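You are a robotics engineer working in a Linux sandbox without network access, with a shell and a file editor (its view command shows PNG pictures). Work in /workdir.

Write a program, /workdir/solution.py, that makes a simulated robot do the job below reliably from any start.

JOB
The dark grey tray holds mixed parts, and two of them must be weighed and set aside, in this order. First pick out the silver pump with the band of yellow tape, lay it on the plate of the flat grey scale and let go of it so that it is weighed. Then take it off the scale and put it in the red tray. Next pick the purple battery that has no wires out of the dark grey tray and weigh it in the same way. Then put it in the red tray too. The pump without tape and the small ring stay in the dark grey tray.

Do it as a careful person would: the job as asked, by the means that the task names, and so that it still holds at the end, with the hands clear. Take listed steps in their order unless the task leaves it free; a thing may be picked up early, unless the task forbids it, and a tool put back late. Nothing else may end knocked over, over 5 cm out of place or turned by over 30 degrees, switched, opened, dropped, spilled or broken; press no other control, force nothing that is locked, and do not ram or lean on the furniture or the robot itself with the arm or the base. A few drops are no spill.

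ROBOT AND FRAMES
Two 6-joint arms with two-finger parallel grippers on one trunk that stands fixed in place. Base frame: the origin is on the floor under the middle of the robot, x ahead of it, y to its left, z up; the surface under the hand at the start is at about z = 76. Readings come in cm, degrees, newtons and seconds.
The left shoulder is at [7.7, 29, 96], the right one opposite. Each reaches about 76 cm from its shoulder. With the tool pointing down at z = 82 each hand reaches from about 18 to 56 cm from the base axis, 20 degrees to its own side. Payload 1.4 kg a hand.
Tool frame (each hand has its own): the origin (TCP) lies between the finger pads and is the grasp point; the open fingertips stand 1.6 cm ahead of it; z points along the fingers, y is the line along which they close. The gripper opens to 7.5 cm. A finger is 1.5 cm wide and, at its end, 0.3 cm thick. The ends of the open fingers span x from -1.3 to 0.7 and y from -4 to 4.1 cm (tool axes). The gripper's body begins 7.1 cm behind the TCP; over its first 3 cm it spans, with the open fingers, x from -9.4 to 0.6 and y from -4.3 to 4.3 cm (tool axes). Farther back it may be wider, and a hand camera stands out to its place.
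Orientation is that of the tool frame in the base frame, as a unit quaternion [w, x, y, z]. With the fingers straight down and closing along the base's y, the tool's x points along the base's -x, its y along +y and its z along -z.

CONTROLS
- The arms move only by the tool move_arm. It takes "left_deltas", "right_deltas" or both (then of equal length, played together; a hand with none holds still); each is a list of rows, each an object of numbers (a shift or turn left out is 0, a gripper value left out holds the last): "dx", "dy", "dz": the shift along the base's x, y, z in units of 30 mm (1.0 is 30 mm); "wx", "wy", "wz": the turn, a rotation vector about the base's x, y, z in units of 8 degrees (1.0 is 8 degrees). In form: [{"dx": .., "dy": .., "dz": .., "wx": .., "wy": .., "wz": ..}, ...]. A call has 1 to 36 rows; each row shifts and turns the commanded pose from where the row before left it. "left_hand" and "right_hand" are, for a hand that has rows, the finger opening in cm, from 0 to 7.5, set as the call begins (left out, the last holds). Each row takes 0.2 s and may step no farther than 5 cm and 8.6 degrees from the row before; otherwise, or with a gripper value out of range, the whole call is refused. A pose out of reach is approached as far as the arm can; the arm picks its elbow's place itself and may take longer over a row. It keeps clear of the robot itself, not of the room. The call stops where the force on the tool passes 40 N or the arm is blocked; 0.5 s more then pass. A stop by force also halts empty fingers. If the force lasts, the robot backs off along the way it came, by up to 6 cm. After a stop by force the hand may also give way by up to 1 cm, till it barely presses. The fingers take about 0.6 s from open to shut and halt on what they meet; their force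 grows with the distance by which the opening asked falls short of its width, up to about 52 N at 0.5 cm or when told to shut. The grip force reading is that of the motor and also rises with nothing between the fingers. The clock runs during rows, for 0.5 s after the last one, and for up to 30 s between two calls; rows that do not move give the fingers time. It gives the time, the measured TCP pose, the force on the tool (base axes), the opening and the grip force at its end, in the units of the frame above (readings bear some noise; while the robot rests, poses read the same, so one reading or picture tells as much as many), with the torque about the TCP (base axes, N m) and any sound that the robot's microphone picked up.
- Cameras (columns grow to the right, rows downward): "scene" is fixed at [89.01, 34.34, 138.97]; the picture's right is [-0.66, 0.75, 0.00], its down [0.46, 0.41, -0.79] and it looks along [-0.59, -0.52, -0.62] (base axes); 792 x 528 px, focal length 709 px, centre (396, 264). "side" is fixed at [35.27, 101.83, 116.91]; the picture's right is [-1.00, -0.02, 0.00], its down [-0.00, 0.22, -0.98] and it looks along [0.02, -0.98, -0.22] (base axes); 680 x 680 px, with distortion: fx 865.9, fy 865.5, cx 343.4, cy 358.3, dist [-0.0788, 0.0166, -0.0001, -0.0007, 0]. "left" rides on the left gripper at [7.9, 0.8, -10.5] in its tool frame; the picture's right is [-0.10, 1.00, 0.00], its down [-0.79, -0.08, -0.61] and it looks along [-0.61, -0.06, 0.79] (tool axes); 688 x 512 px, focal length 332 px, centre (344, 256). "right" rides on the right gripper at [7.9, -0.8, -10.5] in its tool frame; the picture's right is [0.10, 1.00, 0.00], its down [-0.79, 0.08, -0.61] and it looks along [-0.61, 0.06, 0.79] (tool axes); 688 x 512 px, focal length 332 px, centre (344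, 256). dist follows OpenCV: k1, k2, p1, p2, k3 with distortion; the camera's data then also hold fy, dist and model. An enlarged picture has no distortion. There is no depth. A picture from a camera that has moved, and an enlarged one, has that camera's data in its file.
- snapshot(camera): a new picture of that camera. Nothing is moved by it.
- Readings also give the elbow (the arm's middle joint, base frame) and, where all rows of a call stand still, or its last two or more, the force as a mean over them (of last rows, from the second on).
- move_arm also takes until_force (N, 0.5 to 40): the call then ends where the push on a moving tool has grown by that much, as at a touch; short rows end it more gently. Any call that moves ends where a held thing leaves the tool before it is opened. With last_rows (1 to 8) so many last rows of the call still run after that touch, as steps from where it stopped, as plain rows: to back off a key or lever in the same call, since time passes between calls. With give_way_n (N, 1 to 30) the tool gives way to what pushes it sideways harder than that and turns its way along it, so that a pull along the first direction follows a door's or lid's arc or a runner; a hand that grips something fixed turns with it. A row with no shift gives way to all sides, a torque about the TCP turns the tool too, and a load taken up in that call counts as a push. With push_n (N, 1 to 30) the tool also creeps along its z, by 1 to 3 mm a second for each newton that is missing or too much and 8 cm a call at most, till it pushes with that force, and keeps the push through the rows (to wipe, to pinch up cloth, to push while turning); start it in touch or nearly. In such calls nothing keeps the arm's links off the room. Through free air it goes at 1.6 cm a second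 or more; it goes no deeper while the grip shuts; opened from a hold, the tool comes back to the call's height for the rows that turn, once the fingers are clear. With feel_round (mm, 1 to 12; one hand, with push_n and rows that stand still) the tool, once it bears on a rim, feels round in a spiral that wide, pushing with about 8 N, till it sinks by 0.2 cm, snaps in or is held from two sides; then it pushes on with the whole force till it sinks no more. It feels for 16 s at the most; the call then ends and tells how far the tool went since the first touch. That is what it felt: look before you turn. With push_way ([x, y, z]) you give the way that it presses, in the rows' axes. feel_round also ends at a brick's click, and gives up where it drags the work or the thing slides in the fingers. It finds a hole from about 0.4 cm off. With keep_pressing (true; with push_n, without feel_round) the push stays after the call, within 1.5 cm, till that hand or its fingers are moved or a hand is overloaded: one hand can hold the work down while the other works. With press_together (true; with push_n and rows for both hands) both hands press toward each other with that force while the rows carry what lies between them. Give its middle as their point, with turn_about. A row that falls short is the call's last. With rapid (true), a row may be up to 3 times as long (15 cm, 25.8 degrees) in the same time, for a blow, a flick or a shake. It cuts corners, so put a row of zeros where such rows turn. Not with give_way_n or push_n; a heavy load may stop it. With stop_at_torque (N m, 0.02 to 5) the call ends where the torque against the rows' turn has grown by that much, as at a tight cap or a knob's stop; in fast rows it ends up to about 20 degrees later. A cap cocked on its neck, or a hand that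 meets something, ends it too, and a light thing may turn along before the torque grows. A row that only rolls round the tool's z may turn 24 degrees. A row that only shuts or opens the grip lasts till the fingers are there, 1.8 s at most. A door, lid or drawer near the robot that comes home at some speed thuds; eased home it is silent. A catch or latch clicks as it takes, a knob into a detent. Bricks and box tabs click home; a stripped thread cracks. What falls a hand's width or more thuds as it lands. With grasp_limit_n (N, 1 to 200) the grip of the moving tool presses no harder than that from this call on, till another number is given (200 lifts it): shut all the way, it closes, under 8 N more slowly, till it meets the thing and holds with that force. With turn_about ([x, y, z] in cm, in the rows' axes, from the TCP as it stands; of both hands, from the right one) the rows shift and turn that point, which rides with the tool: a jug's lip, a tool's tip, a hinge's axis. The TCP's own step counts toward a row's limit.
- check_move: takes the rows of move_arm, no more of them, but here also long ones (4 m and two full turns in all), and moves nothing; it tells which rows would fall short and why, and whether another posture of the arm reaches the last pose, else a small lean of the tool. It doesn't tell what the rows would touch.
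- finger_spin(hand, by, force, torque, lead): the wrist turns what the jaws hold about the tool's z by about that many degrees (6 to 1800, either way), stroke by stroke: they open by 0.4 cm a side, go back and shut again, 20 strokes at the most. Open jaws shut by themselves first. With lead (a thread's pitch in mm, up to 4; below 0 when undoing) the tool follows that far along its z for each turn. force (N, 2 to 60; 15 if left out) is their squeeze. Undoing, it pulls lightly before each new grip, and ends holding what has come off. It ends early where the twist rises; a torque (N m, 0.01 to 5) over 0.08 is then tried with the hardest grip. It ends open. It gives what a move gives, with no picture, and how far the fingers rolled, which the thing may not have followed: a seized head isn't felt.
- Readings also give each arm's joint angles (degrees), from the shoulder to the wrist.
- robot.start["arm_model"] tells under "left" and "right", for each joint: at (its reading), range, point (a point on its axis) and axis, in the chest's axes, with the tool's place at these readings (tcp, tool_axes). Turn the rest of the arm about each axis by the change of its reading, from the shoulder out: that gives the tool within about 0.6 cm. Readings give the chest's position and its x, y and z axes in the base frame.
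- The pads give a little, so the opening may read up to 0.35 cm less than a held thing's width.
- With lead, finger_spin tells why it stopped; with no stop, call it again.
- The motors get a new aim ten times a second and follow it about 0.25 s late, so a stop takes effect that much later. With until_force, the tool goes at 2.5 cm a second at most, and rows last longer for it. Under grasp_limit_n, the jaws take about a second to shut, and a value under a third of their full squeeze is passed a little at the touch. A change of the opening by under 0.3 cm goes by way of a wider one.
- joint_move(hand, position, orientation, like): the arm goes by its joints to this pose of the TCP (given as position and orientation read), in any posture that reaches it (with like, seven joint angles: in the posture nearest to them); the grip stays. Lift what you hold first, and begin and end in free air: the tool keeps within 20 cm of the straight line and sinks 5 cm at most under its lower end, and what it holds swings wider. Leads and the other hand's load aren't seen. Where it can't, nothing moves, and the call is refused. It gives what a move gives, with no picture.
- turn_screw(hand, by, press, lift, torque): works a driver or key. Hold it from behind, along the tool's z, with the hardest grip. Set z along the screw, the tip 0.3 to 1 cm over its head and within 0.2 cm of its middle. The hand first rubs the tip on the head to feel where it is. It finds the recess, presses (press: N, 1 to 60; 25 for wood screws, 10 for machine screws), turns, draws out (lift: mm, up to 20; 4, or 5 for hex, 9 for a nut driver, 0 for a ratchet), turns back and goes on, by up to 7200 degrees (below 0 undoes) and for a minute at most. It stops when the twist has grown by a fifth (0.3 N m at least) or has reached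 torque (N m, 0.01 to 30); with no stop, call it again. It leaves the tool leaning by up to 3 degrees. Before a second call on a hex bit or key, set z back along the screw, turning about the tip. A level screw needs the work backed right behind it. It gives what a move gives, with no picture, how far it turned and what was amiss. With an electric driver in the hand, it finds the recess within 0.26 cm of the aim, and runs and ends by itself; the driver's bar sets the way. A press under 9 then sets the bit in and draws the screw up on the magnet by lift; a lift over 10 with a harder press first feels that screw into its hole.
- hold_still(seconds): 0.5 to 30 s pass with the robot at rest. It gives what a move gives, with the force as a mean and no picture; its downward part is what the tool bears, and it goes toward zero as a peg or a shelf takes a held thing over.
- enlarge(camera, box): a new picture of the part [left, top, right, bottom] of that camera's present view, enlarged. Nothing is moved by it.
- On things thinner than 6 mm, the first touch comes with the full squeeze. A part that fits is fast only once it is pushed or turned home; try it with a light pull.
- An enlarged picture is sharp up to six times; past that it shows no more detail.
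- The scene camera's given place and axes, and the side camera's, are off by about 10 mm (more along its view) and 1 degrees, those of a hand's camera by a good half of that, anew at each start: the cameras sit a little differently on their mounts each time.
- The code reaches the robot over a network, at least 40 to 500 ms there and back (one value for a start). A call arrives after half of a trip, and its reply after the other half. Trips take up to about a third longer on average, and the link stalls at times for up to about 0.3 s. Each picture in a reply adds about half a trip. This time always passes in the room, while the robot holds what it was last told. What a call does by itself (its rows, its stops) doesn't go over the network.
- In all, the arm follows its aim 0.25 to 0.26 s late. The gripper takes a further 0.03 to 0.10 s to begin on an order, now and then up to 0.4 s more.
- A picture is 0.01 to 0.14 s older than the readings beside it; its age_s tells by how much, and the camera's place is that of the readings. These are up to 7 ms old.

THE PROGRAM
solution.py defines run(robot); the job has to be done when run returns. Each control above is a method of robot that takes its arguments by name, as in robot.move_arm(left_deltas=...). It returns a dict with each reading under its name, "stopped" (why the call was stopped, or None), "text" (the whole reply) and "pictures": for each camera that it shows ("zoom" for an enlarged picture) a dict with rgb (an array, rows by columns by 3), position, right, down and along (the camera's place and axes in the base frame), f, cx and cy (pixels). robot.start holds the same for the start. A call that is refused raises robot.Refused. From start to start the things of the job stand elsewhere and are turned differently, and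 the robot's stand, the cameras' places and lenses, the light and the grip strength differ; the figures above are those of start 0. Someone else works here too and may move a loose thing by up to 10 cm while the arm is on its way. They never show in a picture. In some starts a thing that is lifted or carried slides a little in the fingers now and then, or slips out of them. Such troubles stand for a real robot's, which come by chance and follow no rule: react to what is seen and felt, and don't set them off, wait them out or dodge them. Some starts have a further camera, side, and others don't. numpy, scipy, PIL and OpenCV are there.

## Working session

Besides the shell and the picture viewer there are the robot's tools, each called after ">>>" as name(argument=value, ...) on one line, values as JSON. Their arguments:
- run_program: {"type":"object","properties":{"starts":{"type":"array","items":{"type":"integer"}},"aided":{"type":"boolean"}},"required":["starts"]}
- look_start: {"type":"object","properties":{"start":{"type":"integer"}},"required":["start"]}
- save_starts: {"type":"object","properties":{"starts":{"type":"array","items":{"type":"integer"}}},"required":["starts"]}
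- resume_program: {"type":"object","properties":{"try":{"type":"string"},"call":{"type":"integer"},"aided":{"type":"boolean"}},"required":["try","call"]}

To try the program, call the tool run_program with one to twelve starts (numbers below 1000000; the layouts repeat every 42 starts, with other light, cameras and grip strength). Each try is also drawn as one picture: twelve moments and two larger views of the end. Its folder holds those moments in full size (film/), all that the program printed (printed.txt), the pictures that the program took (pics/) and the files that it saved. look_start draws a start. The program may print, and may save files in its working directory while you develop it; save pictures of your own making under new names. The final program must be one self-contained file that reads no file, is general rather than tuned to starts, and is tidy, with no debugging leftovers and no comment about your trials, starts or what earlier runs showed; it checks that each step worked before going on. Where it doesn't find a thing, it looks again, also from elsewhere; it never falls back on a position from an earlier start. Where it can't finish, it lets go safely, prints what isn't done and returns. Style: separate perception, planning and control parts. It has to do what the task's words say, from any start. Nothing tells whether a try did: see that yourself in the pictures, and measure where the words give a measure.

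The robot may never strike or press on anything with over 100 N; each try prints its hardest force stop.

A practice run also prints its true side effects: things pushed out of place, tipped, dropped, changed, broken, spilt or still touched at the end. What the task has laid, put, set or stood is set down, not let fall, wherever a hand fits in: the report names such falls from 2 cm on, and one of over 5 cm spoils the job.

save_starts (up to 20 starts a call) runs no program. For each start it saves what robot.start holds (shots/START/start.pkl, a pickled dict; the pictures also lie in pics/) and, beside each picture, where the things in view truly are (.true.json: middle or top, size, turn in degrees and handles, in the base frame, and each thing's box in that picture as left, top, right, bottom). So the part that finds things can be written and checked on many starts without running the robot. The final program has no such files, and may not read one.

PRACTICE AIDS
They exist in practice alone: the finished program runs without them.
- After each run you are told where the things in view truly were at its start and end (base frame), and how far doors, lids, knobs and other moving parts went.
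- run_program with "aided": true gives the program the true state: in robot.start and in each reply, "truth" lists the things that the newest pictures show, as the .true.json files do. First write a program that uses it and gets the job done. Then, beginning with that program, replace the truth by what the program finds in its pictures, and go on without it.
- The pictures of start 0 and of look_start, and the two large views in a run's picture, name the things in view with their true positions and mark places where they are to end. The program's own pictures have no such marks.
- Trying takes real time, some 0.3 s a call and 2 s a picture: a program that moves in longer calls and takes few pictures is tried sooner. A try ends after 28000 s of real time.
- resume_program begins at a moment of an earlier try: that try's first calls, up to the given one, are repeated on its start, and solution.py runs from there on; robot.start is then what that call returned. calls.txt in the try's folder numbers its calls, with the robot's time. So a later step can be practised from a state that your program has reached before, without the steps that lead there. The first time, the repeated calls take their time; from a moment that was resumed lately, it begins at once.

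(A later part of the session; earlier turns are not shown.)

```bash
cd /workdir; ls; ls src dev runs; wc -l src/*; cat src/10_geometry.py src/20_shapes.py
```

```text
dev
pics
runs
shots
solution.py
src
start0
dev:
base0.py
build.py
common.py
fing.log
fing.py
ov.py
p0.py
p1.py
sol.py
t1.py
t2.py
t3.py
t4.py

runs:
003_start0
004_start0
004_start13
004_start17
004_start7
005_start14
005_start2

src:
10_geometry.py
20_shapes.py
30_perception.py
  118 src/10_geometry.py
  155 src/20_shapes.py
  428 src/30_perception.py
  701 total
"""Weighs the taped pump and then the bare battery, and sets each aside in the red tray.

Perception fits known shapes to the edges and colours in the hand cameras' pictures. Each fit also tells
how far the hand truly is from where its motors say. Planning chooses the hand, the grasp and the spot to
lay the part on, by reach and clearance. Control moves in short, checked steps and starts a step anew
when a part has been moved or has slipped. Lengths are in cm and angles in degrees.
"""
from collections import namedtuple
from functools import cached_property

import cv2
import numpy as np
from numpy.linalg import inv, norm
from scipy.spatial import cKDTree
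from scipy.spatial.transform import Rotation

# ======================================================================================================
# Geometry
# ======================================================================================================

UP = np.array([0.0, 0.0, 1.0])


def turn(vector):
    """Rotation matrix (or a stack of them) for a rotation vector."""
    vector = np.asarray(vector, float)
    return Rotation.from_rotvec(vector.reshape(-1, 3), degrees=True).as_matrix().reshape(vector.shape + (3,))


def turn_vector(matrix):
    return Rotation.from_matrix(matrix).as_rotvec(degrees=True)


def unit(vector):
    return vector / np.maximum(norm(vector, axis=-1, keepdims=True), 1e-9)


def ramp(value, low, high):
    return np.clip((value - low) / (high - low), 0, 1)


def grid(*axes):
    """All combinations of the given values, one to a row."""
    return np.stack(np.meshgrid(*axes, indexing='ij'), -1).reshape(-1, len(axes)).astype(float)


def pose(rotation=np.eye(3), position=(0, 0, 0)):
    """Homogeneous transform (or a stack of them)."""
    rotation, position = np.asarray(rotation, float), np.asarray(position, float)
    result = np.zeros(np.broadcast_shapes(rotation.shape[:-2], position.shape[:-1]) + (4, 4))
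    result[..., :3, :3], result[..., :3, 3], result[..., 3, 3] = rotation, position, 1
    return result


def spin(axis, angle):
    """Transform that turns about axis 0, 1 or 2."""
    return pose(turn(np.multiply.outer(angle, np.eye(3)[axis])))


def flat_pose(x, y, z, yaw):
    return pose(position=np.stack(np.broadcast_arrays(x, y, z), -1)) @ spin(2, yaw)


def shifted(transform, shift):
    return pose(position=shift) @ transform


def corrected(transform, error):
    """The transform shifted by error[:3] and turned about its own origin by error[3:], in base axes."""
    return pose(turn(error[..., 3:]) @ transform[:3, :3], transform[:3, 3] + error[..., :3])


def difference(target, start):
    """The shift and the turn that take one pose to another, as `corrected` uses them."""
    return np.r_[target[:3, 3] - start[:3, 3], turn_vector(target[:3, :3] @ start[:3, :3].T)]


def apart(one, other):
    """Distance and angle between two poses."""
    change = difference(one, other)
    return norm(change[:3]), norm(change[3:])


def apply(transform, points):
    return points @ np.swapaxes(transform[..., :3, :3], -1, -2) + transform[..., None, :3, 3]


def trace(corners, step):
    """An outline: evenly spaced points along a polyline, each followed by its direction."""
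    corners = np.asarray(corners, float)
    run = np.r_[0, np.cumsum(norm(np.diff(corners, axis=0), axis=1))]
    count = max(2, int(run[-1] / step))
    at = (np.arange(count) + 0.5) * run[-1] / count
    piece = np.searchsorted(run, at) - 1
    along = unit(corners[piece + 1] - corners[piece])
    return np.c_[corners[piece] + along * (at - run[piece])[:, None], along]


def rounded_box(half, radius, z, step=0.5, grow=0.0):
    """Counterclockwise outline of a level rectangle with round corners."""
    corners = [[sx * (half[0] - radius) + (radius + grow) * np.cos(angle),
                sy * (half[1] - radius) + (radius + grow) * np.sin(angle), z]
               for k, (sx, sy) in enumerate([(1, 1), (-1, 1), (-1, -1), (1, -1)])
               for angle in np.radians(90 * k + np.linspace(0, 90, 7))]
    return trace(corners + corners[:1], step)


def facing(outline, eye):
    """How squarely the wall under each point of a counterclockwise outline faces the eye."""
    return (unit(eye - outline[:, :3]) * np.cross(outline[:, 3:], UP)).sum(1)


def signed_distance(*beyond):
    """Signed distance to a solid, from how far a point lies beyond its faces in square directions."""
    beyond = np.stack(np.broadcast_arrays(*beyond))
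    return np.sqrt((np.maximum(beyond, 0) ** 2).sum(0)) + np.minimum(beyond.max(0), 0)


# ======================================================================================================
# Shapes of the things and of the gripper
# ======================================================================================================

BENCH_Z = 76.0
FINGERTIP = 1.6
CAMERA_IN_TOOL = np.array([[7.9, 0.0, -10.5]])
CAMERA_RADIUS = 2.0
WIDE_OPEN = 7.5
# Sections of a finger: z, the x of its back and front edges, and its thickness (tool frame).
FINGER = np.array([(1.6, -0.8, 0.6, 0.3), (-1.2, -3.0, 0.65, 0.72), (-4.9, -6.0, 0.65, 2.35)])


class Bench:
    """The work surface. Like the trays and the scale, it can hold a part."""
    name, floor = 'bench', 0.0
    place = pose(position=[0, 0, BENCH_Z])


class Tray:
    """An open box. Its frame lies in the middle of its foot, with x along its length."""
    half, radius, wall, height, floor = np.array([7.5, 5.75]), 0.8, 0.3, 4.0, 0.3

    def __init__(self, name, colour):
        self.name, self.colour, self.place = name, colour, None
        self.ground = 'green' if colour == 'grey' else 'not red'
        self.body = 'not green' if colour == 'grey' else 'red'

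    def ring(self, grow, z=height, step=0.5):
        return rounded_box(self.half, self.radius, z, step, grow)

    def outline(self, eye):
        foot = self.ring(0, 0, 0.8)
        return np.vstack([self.ring(0), self.ring(-self.wall), foot[facing(foot, eye) > 0.12]])

    def probes(self, eye):
        """Points on both sides of the silhouette, with the colours they should have."""
        outside = self.ring(0.17, step=0.8)
        return [(self.ring(-0.15, step=0.8)[:, :3], self.body), (outside[facing(outside, eye) < 0, :3], self.ground)]

    def signature(self, eye):
        """Points well inside and well outside, with the colours they should have."""
        outside = self.ring(1.2, step=2.5)
        return [(grid(np.linspace(-6, 6, 5), np.linspace(-4.4, 4.4, 4), [self.height]), self.colour),
                (outside[facing(outside, eye) < 0, :3], self.ground)]

    def distance(self, points, from_inside):
        beyond = np.abs(points[..., :2]) - self.half
        if from_inside:
            return signed_distance(-beyond.max(-1) - self.wall, points[..., 2] - self.height)
        return signed_distance(beyond[..., 0], beyond[..., 1], points[..., 2] - self.height)


class Scale:
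    """A flat plate. Its frame lies in the middle of its foot, with x pointing away from the display."""
    name, half, radius, height, floor = 'scale', np.array([10.98, 8.47]), 1.8, 1.8, 1.8
    plate_middle, plate_half = np.array([1.8, 0.0]), np.array([7.0, 7.3])
    button = np.array([-8.6, -5.5, 2.0])

    def __init__(self):
        self.place = None

    def ring(self, grow, step=0.5):
        return rounded_box(self.half, self.radius, self.height - 0.1, step, grow)

    def outline(self, eye):
        return self.ring(0)

    def probes(self, eye):
        return [(self.ring(-0.25, 1)[:, :3], 'not green'), (self.ring(0.25, 1)[:, :3], 'not pale')]

    def signature(self, eye):
        return [(grid(np.linspace(-9, 9, 5), np.linspace(-7, 7, 4), [self.height]), 'pale'),
                (self.ring(1.5, 3)[:, :3], 'not pale')]

    def distance(self, points, from_inside):
        beyond = np.abs(points[..., :2]) - self.half
        return signed_distance(beyond[..., 0], beyond[..., 1], points[..., 2] - self.height)


class Part:
    """A cylinder with a coloured stretch, and perhaps a nozzle. Its frame lies in the cylinder's middle,
    with x along its axis. Its place is kept relative to whatever it lies in or on."""

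    def __init__(self, name, colour, radius, half, coloured, seams=(), nozzle=0.0):
        self.name, self.colour, self.radius, self.half = name, colour, radius, half
        self.coloured, self.seams, self.nozzle = coloured, seams, nozzle
        self.holder = self.local = None

    @property
    def place(self):
        return self.holder.place @ self.local

    def skin(self, xs, angles, grow=0.0):
        """Surface points; angle 0 is the side towards z."""
        x, angle = grid(xs, np.radians(angles)).T
        return np.c_[x, (self.radius + grow) * np.sin(angle), (self.radius + grow) * np.cos(angle)]

    def outline(self):
        """The edges seen from the z side."""
        sides = [trace(self.skin([0.15 - self.half, self.half - 0.15], [angle]), 0.2) for angle in (-82, 82)]
        stations = sorted({-self.half, self.half, *self.coloured, *self.seams})
        return np.vstack(sides + [trace(self.skin([x], np.linspace(-60, 60, 9), -0.02), 0.25) for x in stations])

    def probes(self):
        """Points that should have the part's colour, and points round them that should not."""
        low, high = self.coloured
        stretch = np.linspace(low + 0.2, high - 0.2, 7)
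        around = [self.skin(stretch, [-85, 85], 0.2), self.skin([high + 0.3, high + 0.7], [-40, 0, 40])]
        if low > -self.half:
            around.append(self.skin([low - 0.3], [-40, 0, 40]))
        return self.skin(stretch, [-55, -35, -12, 12, 35, 55]), np.vstack(around)

    def lumps(self):
        """Convex pieces that cover the part, as corner points."""
        ring = np.arange(0, 360, 45)
        pieces = [self.skin([-self.half - 0.1, self.half + 0.1], ring, 0.05)]
        return pieces + ([self.skin([self.half, self.half + self.nozzle], ring, -0.25)] if self.nozzle else [])

    def axis_points(self):
        return grid(np.linspace(0.5 * self.radius - self.half, self.half + self.nozzle - self.radius, 6), [0], [0])

    def distance(self, points):
        along = np.maximum(-self.half - points[..., 0], points[..., 0] - self.half - self.nozzle)
        return signed_distance(along, norm(points[..., 1:], axis=-1) - self.radius)


def finger_outline(opening):
    """The fingers' edges as the hand's camera sees them."""
    edges = [([(0.6, 0.25, 1.5), (0.64, 0.71, -1.22), (0.65, 1.54, -3.2)], 0.2),
             ([(0.57, 0.08, 1.55), (0.57, 0.24, 1.55)], 0.03),
             ([(0.45, 0.02, 1.6), (-0.55, 0.02, 1.6)], 0.15),
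             ([(-1.56, 0.09, 1.0), (-3.99, 0.09, -2.8)], 0.25)]
    return np.vstack([trace((np.array(corners) + [0, opening / 2, 0]) * [1, side, 1], step)
                      for corners, step in edges for side in (1, -1)])


def gripper_lumps(opening):
    """Convex pieces that cover the gripper, as corner points in the tool frame."""
    sections = [grid([back, front], [0, thick], [z]) for z, back, front, thick in FINGER]
    pieces = [np.vstack(sections[:2]), np.vstack(sections[1:]), grid([0.7, -9.4], [0, 2.6], [-4.9, -7.1])]
    half = max(4.4, opening / 2 + 2.6)
    return ([(piece + [0, opening / 2, 0]) * [1, side, 1] for piece in pieces for side in (1, -1)]
            + [grid([0.7, -9.4], [-half, half], [-5.6, -9])])


def finger_skin(side):
    """Points on the outer face of a finger whose inner face lies at y = 0."""
    points = []
    for z in (1.6, 0.8, 0, -0.8, -1.6, -2.2, -2.9, -3.8, -4.9):
        back, front, thick = [np.interp(-z, -FINGER[:, 0], FINGER[:, k]) for k in (1, 2, 3)]
        points += [(x, side * thick, z) for x in np.linspace(back, front, 4)]
    return np.array(points + [(-9.4, side * 2.4, -4.9)])
```

```bash
cd /workdir; cat src/30_perception.py
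```

```text
# ======================================================================================================
# Perception
# ======================================================================================================

View = namedtuple('View', 'picture placing outline probes')
Fit = namedtuple('Fit', 'change support tint shown score')


class Picture:
    """A hand camera's picture, with its edges and colours."""
    DIRECTIONS = 12

    def __init__(self, shot):
        self.smooth = cv2.GaussianBlur(shot['rgb'].astype(np.float32), (0, 0), 0.8)
        self.height, self.width = self.smooth.shape[:2]
        self.focal, self.centre = shot['f'], np.array([shot['cx'], shot['cy']]) - 0.5
        self.reported = pose(np.column_stack([shot['right'], shot['down'], shot['along']]), shot['position'])
        self.hidden = np.zeros((self.height, self.width), bool)
        level = 16 * np.sqrt(self.smooth + 8)
        self.gx = cv2.Sobel(level, cv2.CV_32F, 1, 0, scale=1 / 8)
        self.gy = cv2.Sobel(level, cv2.CV_32F, 0, 1, scale=1 / 8)
        xx, yy, xy = (self.gx ** 2).mean(2), (self.gy ** 2).mean(2), (self.gx * self.gy).mean(2)
        self.contrast, self.angle = np.sqrt(xx + yy), np.arctan2(2 * xy, xx - yy) / 2
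        self.faint = max(1.5, 2 * float(np.median(self.contrast)))
        dx, dy = [(16 * self.contrast * part(self.angle)).astype(np.int16) for part in (np.cos, np.sin)]
        self.edges = cv2.Canny(dx, dy, 16 * self.faint, 32 * self.faint, L2gradient=True) > 0

    def masked(self, hidden):
        """The same picture with more pixels left out."""
        other = object.__new__(Picture)
        other.__dict__ = {**self.__dict__, 'hidden': self.hidden | hidden}
        other.__dict__.pop('edge_distance', None)
        return other

    @cached_property
    def edge_distance(self):
        """For each direction, the distance from every pixel to the nearest edge of that direction."""
        maps = np.empty((self.DIRECTIONS, self.height, self.width), np.float32)
        rows, columns = np.nonzero(self.edges & ~self.hidden)
        for k in range(self.DIRECTIONS):
            alike = np.cos(2 * (self.angle[rows, columns] - k * np.pi / self.DIRECTIONS)) > np.cos(np.radians(32))
            blank = np.ones((self.height, self.width), np.uint8)
            blank[rows[alike], columns[alike]] = 0
            maps[k] = np.minimum(cv2.distanceTransform(blank, cv2.DIST_L2, 3), 999)
        return maps

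    @cached_property
    def colours(self):
        """Maps from 0 to 1 for the bench, trays and scale; colour strengths for the parts."""
        r, g, b = cv2.split(self.smooth)
        total = r + g + b + 30
        green = ramp((g - r) / total, 0.02, 0.08) * ramp((g - b) / total, -0.06, -0.02)
        grey = (1 - green) * (1 - ramp((np.maximum(r, b) - np.minimum(r, b)) / total, 0.1, 0.16))
        maps = {'green': green, 'grey': grey, 'pale': grey * ramp(total / 3, 70, 110),
                'red': ramp((r - np.maximum(g, b)) / total, 0.1, 0.18)}
        maps.update({'not ' + name: 1 - image for name, image in maps.items()})
        maps['yellow'] = (np.minimum(r, g) - b) * ((g > 0.68 * r) & (r > 0.88 * g))
        maps['purple'] = (b - g) * ((r > g) & (b > r))
        return maps

    def pixels(self, points):
        """Pixel places of points given in the camera's frame."""
        return self.centre + self.focal * points[..., :2] / np.maximum(points[..., 2:], 0.5)

    def on_level(self, camera, pixels, z):
        """The points at height z that these pixels show."""
        rays = np.c_[(pixels - self.centre) / self.focal, np.ones(len(pixels))] @ camera[:3, :3].T
        return camera[:3, 3] + rays * (z - camera[2, 3]) / np.minimum(rays[:, 2:], -1e-3)

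    def index(self, pixels):
        """Row, column and visibility of pixel places."""
        column = np.clip(pixels[..., 0] + 0.5, 0, self.width - 1).astype(int)
        row = np.clip(pixels[..., 1] + 0.5, 0, self.height - 1).astype(int)
        inside = (column > 1) & (column < self.width - 2) & (row > 1) & (row < self.height - 2)
        return row, column, inside & ~self.hidden[row, column]

    def cover(self, placing, lumps, margin):
        """Mask of the pixels that these convex pieces take up."""
        mask = np.zeros((self.height, self.width), np.uint8)
        for lump in lumps:
            pixels = np.clip(self.pixels(apply(placing, lump)), -4000, 4000)
            cv2.fillConvexPoly(mask, cv2.convexHull(np.rint(pixels).astype(np.int32)), 1)
        return cv2.dilate(mask, np.ones((2 * margin + 1,) * 2, np.uint8)) > 0

    def draw(self, placing, outline):
        """Pixel places and edge normals of an outline that `placing` puts into the camera's frame."""
        here = self.pixels(apply(placing, outline[:, :3]))
        ahead = self.pixels(apply(placing, outline[:, :3] + 0.05 * outline[:, 3:])) - here
        return here, unit(ahead[..., ::-1] * [1, -1])

    def nearness(self, placing, outline, reach):
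        """For each outline point, how near an edge of its direction lies (0 to 1), and whether it is in view."""
        here, normal = self.draw(placing, outline)
        row, column, seen = self.index(here)
        k = np.rint(np.arctan2(normal[..., 1], normal[..., 0]) * self.DIRECTIONS / np.pi).astype(int)
        near = 1 / (1 + (self.edge_distance[k % self.DIRECTIONS, row, column] / reach) ** 2)
        return np.where(seen, near, 0.4), seen

    def tint(self, placing, probes, unseen=0.5):
        """How well the probes' points have their colours (0 to 1)."""
        shares = [np.zeros(placing.shape[:-2])] if not probes else []
        for points, image in probes:
            row, column, seen = self.index(self.pixels(apply(placing, points)))
            weight = np.where(seen, 1, unseen)
            shares.append((weight * np.where(seen, image[row, column], 0.5)).sum(-1) / (weight.sum(-1) + 0.01))
        return np.mean(shares, 0)

    def edge_offsets(self, here, normal, reach):
        """Signed distance along each normal to the likeliest edge, and that edge's weight."""
        steps = np.arange(-2 * reach - 1, 2 * reach + 1.01, 0.5)
        probe = np.clip(here[:, None] + steps[:, None] * normal[:, None], -9, 9999).astype(np.float32)
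        gx, gy = [cv2.remap(g, probe[..., 0], probe[..., 1], cv2.INTER_CUBIC) for g in (self.gx, self.gy)]
        nx, ny = normal[:, 0, None, None], normal[:, 1, None, None]
        across = np.sqrt(((gx * nx + gy * ny) ** 2).mean(2))
        along = np.sqrt(((gy * nx - gx * ny) ** 2).mean(2))
        before, middle, after = across[:, :-2], across[:, 1:-1], across[:, 2:]
        peak = (middle > before) & (middle >= after) & (middle > self.faint) & (middle > 2 * along[:, 1:-1])
        place = steps[1:-1] + 0.25 * (after - before) / np.maximum(2 * middle - before - after, 1e-6)
        weight = peak * middle / (middle + 3 * self.faint) / (1 + (place / reach) ** 2) ** 2
        each, best = np.arange(len(here)), weight.argmax(1)
        weight = weight[each, best] * self.index(here)[2]
        return np.where(weight > 0, place[each, best], 0), weight


def agreement(views, changes, reach):
    """How well the edges and colours agree with each of the changed poses."""
    total = 0
    for picture, placing, outline, probes in views:
        poses = placing(changes)
        total = total + picture.nearness(poses, outline, reach)[0].mean(-1) + 0.6 * picture.tint(poses, probes)
    return total / len(views)


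def fit(views, spread, rounds=9, crowd=400):
    """The likeliest change of a pose, given the edges and colours in some pictures.

    In each view, placing(changes) gives the shape's poses in the camera's frame. `spread` is the size of
    change expected beforehand. An annealed random search is followed by least squares.
    """
    spread = np.asarray(spread, float)
    size, rng = len(spread), np.random.default_rng(0)

    def slopes(view, change):
        trials = change + np.vstack([np.zeros(size), 0.01 * np.diag(spread)])
        here, normal = view.picture.draw(view.placing(trials), view.outline)
        return here[0], normal[0], 100 * ((here[1:] - here[0]) * normal[0]).sum(-1).T

    def rate(changes, reach):
        return agreement(views, changes, reach) - 0.004 * ((changes / spread) ** 2).sum(-1)

    def polish(change):
        for reach in (2, 1.5, 1.2, 1, 1):
            stiffness, pull = np.eye(size), -change / spread
            for view in views:
                here, normal, slope = slopes(view, change)
                offset, weight = view.picture.edge_offsets(here, normal, reach)
                stiffness = stiffness + 0.5 * slope.T @ (slope * weight[:, None])
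                pull = pull + 0.5 * slope.T @ (offset * weight)
            change = change + spread * np.linalg.solve(stiffness, pull)
        near, seen = np.hstack([view.picture.nearness(view.placing(change), view.outline, 1.5) for view in views])
        tint = np.mean([view.picture.tint(view.placing(change), view.probes, unseen=0.01) for view in views])
        return Fit(change, (near > 0.5).sum() / max(seen.sum(), 20), tint, seen.mean(), rate(change, 1.0))

    moves = []
    for view in views:
        here, _, slope = slopes(view, np.zeros(size))
        moves.append(slope[view.picture.index(here)[2]])
    moves = np.vstack(moves)
    if len(moves) < 12:
        return Fit(np.zeros(size), 0.0, 0.0, 0.0, 0.0)
    metric = moves.T @ moves / len(moves)
    changes = spread * rng.normal(size=(3 * crowd, size)) * rng.uniform(0.3, 1.4, (3 * crowd, 1))
    for reach in np.geomspace(np.clip(0.35 * np.sqrt(np.trace(metric)), 2, 12), 1.5, rounds):
        best = changes[np.argsort(-rate(changes, reach))[:crowd // 10]]
        shake = np.linalg.cholesky(inv(metric * size / reach ** 2 + 4 * np.eye(size)))
        steps = rng.normal(size=(crowd, size)) @ shake.T * rng.uniform(0.3, 1.8, (crowd, 1))
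        changes = np.vstack([best, np.repeat(best, 10, 0) + spread * steps])
    leaders = changes[np.argsort(-rate(changes, 1.5))[:24:6]]
    return max(map(polish, leaders), key=lambda result: result.score)


def towards(places, eye):
    """The poses of a cylinder, rolled so that their z points to the eye."""
    x, position = places[..., :3, 0], places[..., :3, 3]
    y = unit(np.cross(eye - position, x))
    return pose(np.stack([x, y, np.cross(x, y)], -1), position)


def lying(change):
    """Transform for [x, y, z, yaw, pitch]."""
    return flat_pose(*np.moveaxis(change[..., :4], -1, 0)) @ spin(1, change[..., 4])


class Eye:
    """A hand's camera. It knows how it sits on the gripper, and how far the hand is off its readings."""

    def __init__(self, tool, picture):
        self.reported_mount = self.mount = inv(tool) @ picture.reported
        self.error = np.zeros(6)
        self.anchor = self.anchored_at = None

    def read_tool(self, picture):
        return picture.reported @ inv(self.reported_mount)

    def camera(self, picture):
        return corrected(self.read_tool(picture), self.error) @ self.mount

    def calibrate(self, pictures):
        """Finds the camera's true place from the wide-open fingers in its pictures."""
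        def placing(change):
            return inv(corrected(self.reported_mount, change))

        result = fit([View(picture, placing, finger_outline(WIDE_OPEN), []) for picture in pictures],
                     [0.5, 0.5, 0.5, 0.35, 0.35, 0.35])
        self.mount = corrected(self.reported_mount, result.change)
        return result.support > 0.7

    def past_gripper(self, picture, opening):
        return picture.masked(picture.cover(inv(self.mount), gripper_lumps(opening), 3))

    # ---- trays and scale ----

    def _fit_fixture(self, picture, fixture, guess, looseness):
        """Fits the hand's error together with the fixture's place."""
        tool = self.read_tool(picture)
        distance, angle = apart(tool, self.anchored_at) if self.anchor else (99, 99)
        spread = ([min(0.55, 0.12 + 0.02 * distance + 0.004 * angle)] * 3
                  + [min(2.5, 0.4 + 0.05 * distance + 0.02 * angle)] * 3 + [looseness, looseness, 3 * looseness])
        eye = (inv(guess) @ self.camera(picture))[:3, 3]

        def placing(change):
            camera = corrected(tool, self.error + change[..., :6]) @ self.mount
            return inv(camera) @ guess @ flat_pose(change[..., 6], change[..., 7], 0, change[..., 8])

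        probes = [(points, picture.colours[colour]) for points, colour in fixture.probes(eye)]
        result = fit([View(picture, placing, fixture.outline(eye), probes)], spread)
        signature = [(points, picture.colours[colour]) for points, colour in fixture.signature(eye)]
        return result._replace(tint=picture.tint(placing(result.change), signature[:1], unseen=0.01))

    def _accept(self, picture, fixture, guess, result):
        self.error = self.error + result.change[:6]
        self.anchor, self.anchored_at = fixture, self.read_tool(picture)
        fixture.place = guess @ flat_pose(result.change[6], result.change[7], 0, result.change[8])

    def track(self, picture, fixture):
        """Finds a fixture near its known place, and corrects the hand's pose by it."""
        for looseness in (0.15, 0.9) if self.anchor is fixture else (0.9,):
            result = self._fit_fixture(picture, fixture, fixture.place, looseness)
            if result.support > 0.62 and result.tint > 0.55 and result.shown > 0.2:
                self._accept(picture, fixture, fixture.place, result)
                return True
        return False

    def detect(self, picture, fixture):
        """Finds a fixture anywhere in the picture."""
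        found = [(self._fit_fixture(picture, fixture, guess, 1.2), guess) for guess in self._scan(picture, fixture)]
        found = [(result, guess) for result, guess in found
                 if result.support > 0.72 and result.tint > 0.65 and result.shown > 0.62]
        if not found:
            return False
        result, guess = max(found, key=lambda entry: entry[0].score)
        known = fixture.place
        self._accept(picture, fixture, guess, result)
        if isinstance(fixture, Scale):
            reverse = self._button_contrast(picture, fixture) < 0
        else:
            reverse = known is not None and known[:3, 0] @ fixture.place[:3, 0] < 0
        if reverse:
            fixture.place = fixture.place @ spin(2, 180)
        return True

    def _scan(self, picture, fixture):
        """A few likely places for a fixture, by a coarse sweep over the bench."""
        camera = self.camera(picture)
        middles = grid(np.arange(15, 80, 1.4), np.arange(-65, 65, 1.4), [BENCH_Z])
        middles = middles[norm(middles - camera[:3, 3], axis=1) < 75]
        above = np.array([0, 0, 40.0])
        signature = [(points, picture.colours[colour]) for points, colour in fixture.signature(above)]
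        core = [(grid([-3.5, 0, 3.5], [-3.5, 0, 3.5], [fixture.height]), signature[0][1])]
        filled = picture.tint(inv(camera) @ pose(position=middles), core, unseen=1)
        middles = middles[np.argsort(-filled)[:min(400, int((filled > 0.62).sum()))]]
        if not len(middles):
            return []
        spot, yaw = grid(np.arange(len(middles)), np.arange(0, 180, 9)).T
        places = flat_pose(*middles[spot.astype(int)].T, yaw)
        poses = inv(camera) @ places
        score = (picture.nearness(poses, fixture.ring(-0.1, step=1.2), 5)[0].mean(-1)
                 + picture.tint(poses, signature, unseen=1))
        guesses = []
        while len(guesses) < 2 and score.max() > 1.15:
            guesses.append(places[score.argmax()])
            score[norm(places[:, :3, 3] - guesses[-1][:3, 3], axis=1) < 4] = 0
        return guesses

    def _button_contrast(self, picture, scale):
        """Above 0 if the dark tare button lies at the scale's -x end; unseen, it is taken to face the robot."""
        shades = []
        for place in (scale.place, scale.place @ spin(2, 180)):
            placing = inv(self.camera(picture)) @ place
            points = [rounded_box([size, size], 0.9 * size, 0, 0.3)[:, :3] + scale.button for size in (0.65, 1.7)]
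            (row, column, seen), (ring_row, ring_column, _) = [picture.index(picture.pixels(apply(placing, each)))
                                                               for each in points]
            ratio = np.median(picture.smooth[row, column]) / (np.median(picture.smooth[ring_row, ring_column]) + 1)
            shades.append(ratio if seen.all() else 0.85)
        return shades[1] - shades[0] + 0.05 * scale.place[:2, 0] @ unit(scale.place[:2, 3])

    # ---- parts ----

    def _part_view(self, picture, camera, part, place, peak):
        own = ramp(picture.colours[part.colour], 0.3 * peak, 0.6 * peak)
        on, around = part.probes()
        return View(picture, lambda change: inv(camera) @ towards(place @ lying(change), camera[:3, 3]),
                    part.outline(), [(on, own), (around, 1 - own)])

    @staticmethod
    def _patches(picture, part):
        """Patches of the part's colour: their middle pixels, areas and colour strengths."""
        strength = picture.colours[part.colour]
        mask = (strength > 32) & (strength > 0.24 * picture.smooth.mean(2)) & ~picture.hidden
        count, labels, stats, middles = cv2.connectedComponentsWithStats(mask.astype(np.uint8))
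        patches = []
        for k in 1 + np.argsort(-stats[1:, cv2.CC_STAT_AREA])[:12]:
            peak = np.percentile(strength[labels == k], 92)
            rows, columns = np.nonzero((labels == k) & (strength > 0.6 * peak))
            if peak > 42:
                patches.append((np.array([columns.mean(), rows.mean()]), len(rows), peak))
        return patches

    def _within(self, picture, holder):
        """The picture without what a tray's own walls hide."""
        if not isinstance(holder, Tray):
            return picture
        mouth = holder.ring(-holder.wall, step=0.2)[:, :3]
        return picture.masked(~picture.cover(inv(self.camera(picture)) @ holder.place, [mouth], 0))

    def track_part(self, picture, part, sure_of_height=True):
        """Finds a part near its known place."""
        picture, camera = self._within(picture, part.holder), self.camera(picture)
        area = picture.cover(inv(camera) @ part.place, part.lumps(), 12) & ~picture.hidden
        peak = np.percentile(picture.colours[part.colour][area], 97) if area.any() else 0
        if peak < 35:
            return False
        level = abs(part.local[2, 0]) < 0.05 and sure_of_height
        result = fit([self._part_view(picture, camera, part, part.place, peak)],
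                     [0.4, 0.4, 0.03 if level else 0.4, 5, 0.3 if level else 3])
        if result.support < 0.4 or result.tint < 0.72 or result.shown < 0.25:
            return False
        part.local = part.local @ lying(result.change)
        if level:
            part.local[2, 3] = (part.local[2, 3] + 3 * (part.holder.floor + part.radius)) / 4
        return True

    def detect_part(self, picture, part, holders):
        """All sightings of a part in the picture, as (holder, pose in that holder's frame, score)."""
        camera, sightings = self.camera(picture), []
        for pixel, area, peak in self._patches(picture, part):
            holder = next(each for each in holders if self._shows(picture, pixel, each))
            height = BENCH_Z + holder.floor + part.radius
            spot = picture.on_level(camera, pixel[None], height + 0.3 * part.radius)[0]
            whole = 2 * part.radius * np.ptp(part.coloured) * (picture.focal / norm(spot - camera[:3, 3])) ** 2
            if not 0.08 * whole < area < 3 * whole or norm(spot - camera[:3, 3]) > 60 or any(
                    norm((each.place @ local)[:3, 3] - spot) < 2.6 for each, local, _ in sightings):
                continue
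            inside = self._within(picture, holder)
            offsets = np.linspace(-1, 1, 7)
            dx, dy, yaw = grid(offsets, offsets, np.arange(0, 360 if part.nozzle else 180, 10)).T
            places = flat_pose(spot[0] + dx, spot[1] + dy, height, yaw) @ flat_pose(-np.mean(part.coloured), 0, 0, 0)
            score = agreement([self._part_view(inside, camera, part, places, peak)], np.zeros(5), 3)
            trials = []
            for spread in ([0.35, 0.35, 0.03, 6, 0.3], [0.35, 0.35, 0.03, 6, 0.3], [0.7, 0.7, 0.8, 10, 10]):
                if len(trials) < 2:
                    guess = places[score.argmax()]
                    score[np.cos(np.radians(yaw - yaw[score.argmax()])) > 0.8] = 0
                else:
                    guess = max(trials, key=lambda trial: trial[0].score)[1]
                result = fit([self._part_view(inside, camera, part, guess, peak)], spread, rounds=6, crowd=200)
                trials.append((result._replace(score=result.score - 0.1 * (len(trials) == 2)), guess))
            result, guess = max(trials, key=lambda trial: trial[0].score)
            place = guess @ lying(result.change)
            if result.support > 0.45 and result.tint > 0.72 and result.shown > 0.4 and not (
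                    holder is Bench and self._wired(picture, part, place, holders)):
                sightings.append((holder, inv(holder.place) @ place, result.score))
        return sightings

    def _shows(self, picture, pixel, holder):
        """Whether the pixel looks into this tray, or onto this scale or bench."""
        if holder is Bench:
            return True
        spot = picture.on_level(self.camera(picture), pixel[None], BENCH_Z + max(holder.height, holder.floor + 0.8))
        return bool((np.abs(apply(inv(holder.place), spot)[0, :2]) < holder.half).all())

    def _wired(self, picture, part, place, holders):
        """Whether a red lead starts at one of the part's ends."""
        camera = self.camera(picture)
        r, g, b = cv2.split(picture.smooth)
        lead = (r - np.maximum(g, b) > 0.12 * r + 6) & ~picture.hidden
        for tray in holders:
            if isinstance(tray, Tray):
                box = np.vstack([tray.ring(0.7, z)[:, :3] for z in (0, tray.height)])
                lead &= ~picture.cover(inv(camera) @ tray.place, [box], 2)
        ends = [part.skin([side * part.half, side * (part.half + 2)], np.arange(0, 360, 45), 0.2) for side in (1, -1)]
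        pixels_per_cm = picture.focal / norm(place[:3, 3] - camera[:3, 3])
        return not part.nozzle and (lead & picture.cover(inv(camera) @ place, ends, 1)).sum() > 0.04 * pixels_per_cm ** 2

    def held_part(self, picture, part, hold):
        """The tool's pose in the frame of the part that it holds, or None if the part isn't seen there."""
        place = inv(hold)
        area = picture.cover(inv(self.mount) @ place, part.lumps(), 12) & ~picture.hidden
        peak = np.percentile(picture.colours[part.colour][area], 97) if area.any() else 0
        result = fit([self._part_view(picture, self.mount, part, place, max(peak, 40))], [0.5, 0.03, 0.25, 1, 6])
        if result.support < 0.4 or result.tint < 0.7 or result.shown < 0.2:
            return None
        return inv(place @ lying(result.change))

    def clutter(self, picture, part):
        """Points on the edges of whatever else lies round a part, in its holder's frame."""
        camera, holder = self.camera(picture), part.holder
        others = picture.edges & (picture.contrast > 5 * picture.faint) & ~self._within(picture, holder).hidden
        rows, columns = np.nonzero(others & ~picture.cover(inv(camera) @ part.place, part.lumps(), 4))
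        points = picture.on_level(camera, np.c_[columns, rows], BENCH_Z + holder.floor + 1.2)
        points = apply(inv(holder.place), points[norm(points - part.place[:3, 3], axis=1) < 8])
        if isinstance(holder, Tray):
            eye = (inv(holder.place) @ camera)[:3, 3]
            feet = points + (points - eye) * 1.2 / (eye[2] - points[:, 2:])
            points = points[(np.abs(feet[:, :2]) < holder.half - holder.wall - 0.35).all(1)]
        return points[:0 if isinstance(holder, Scale) else None, :2]
```

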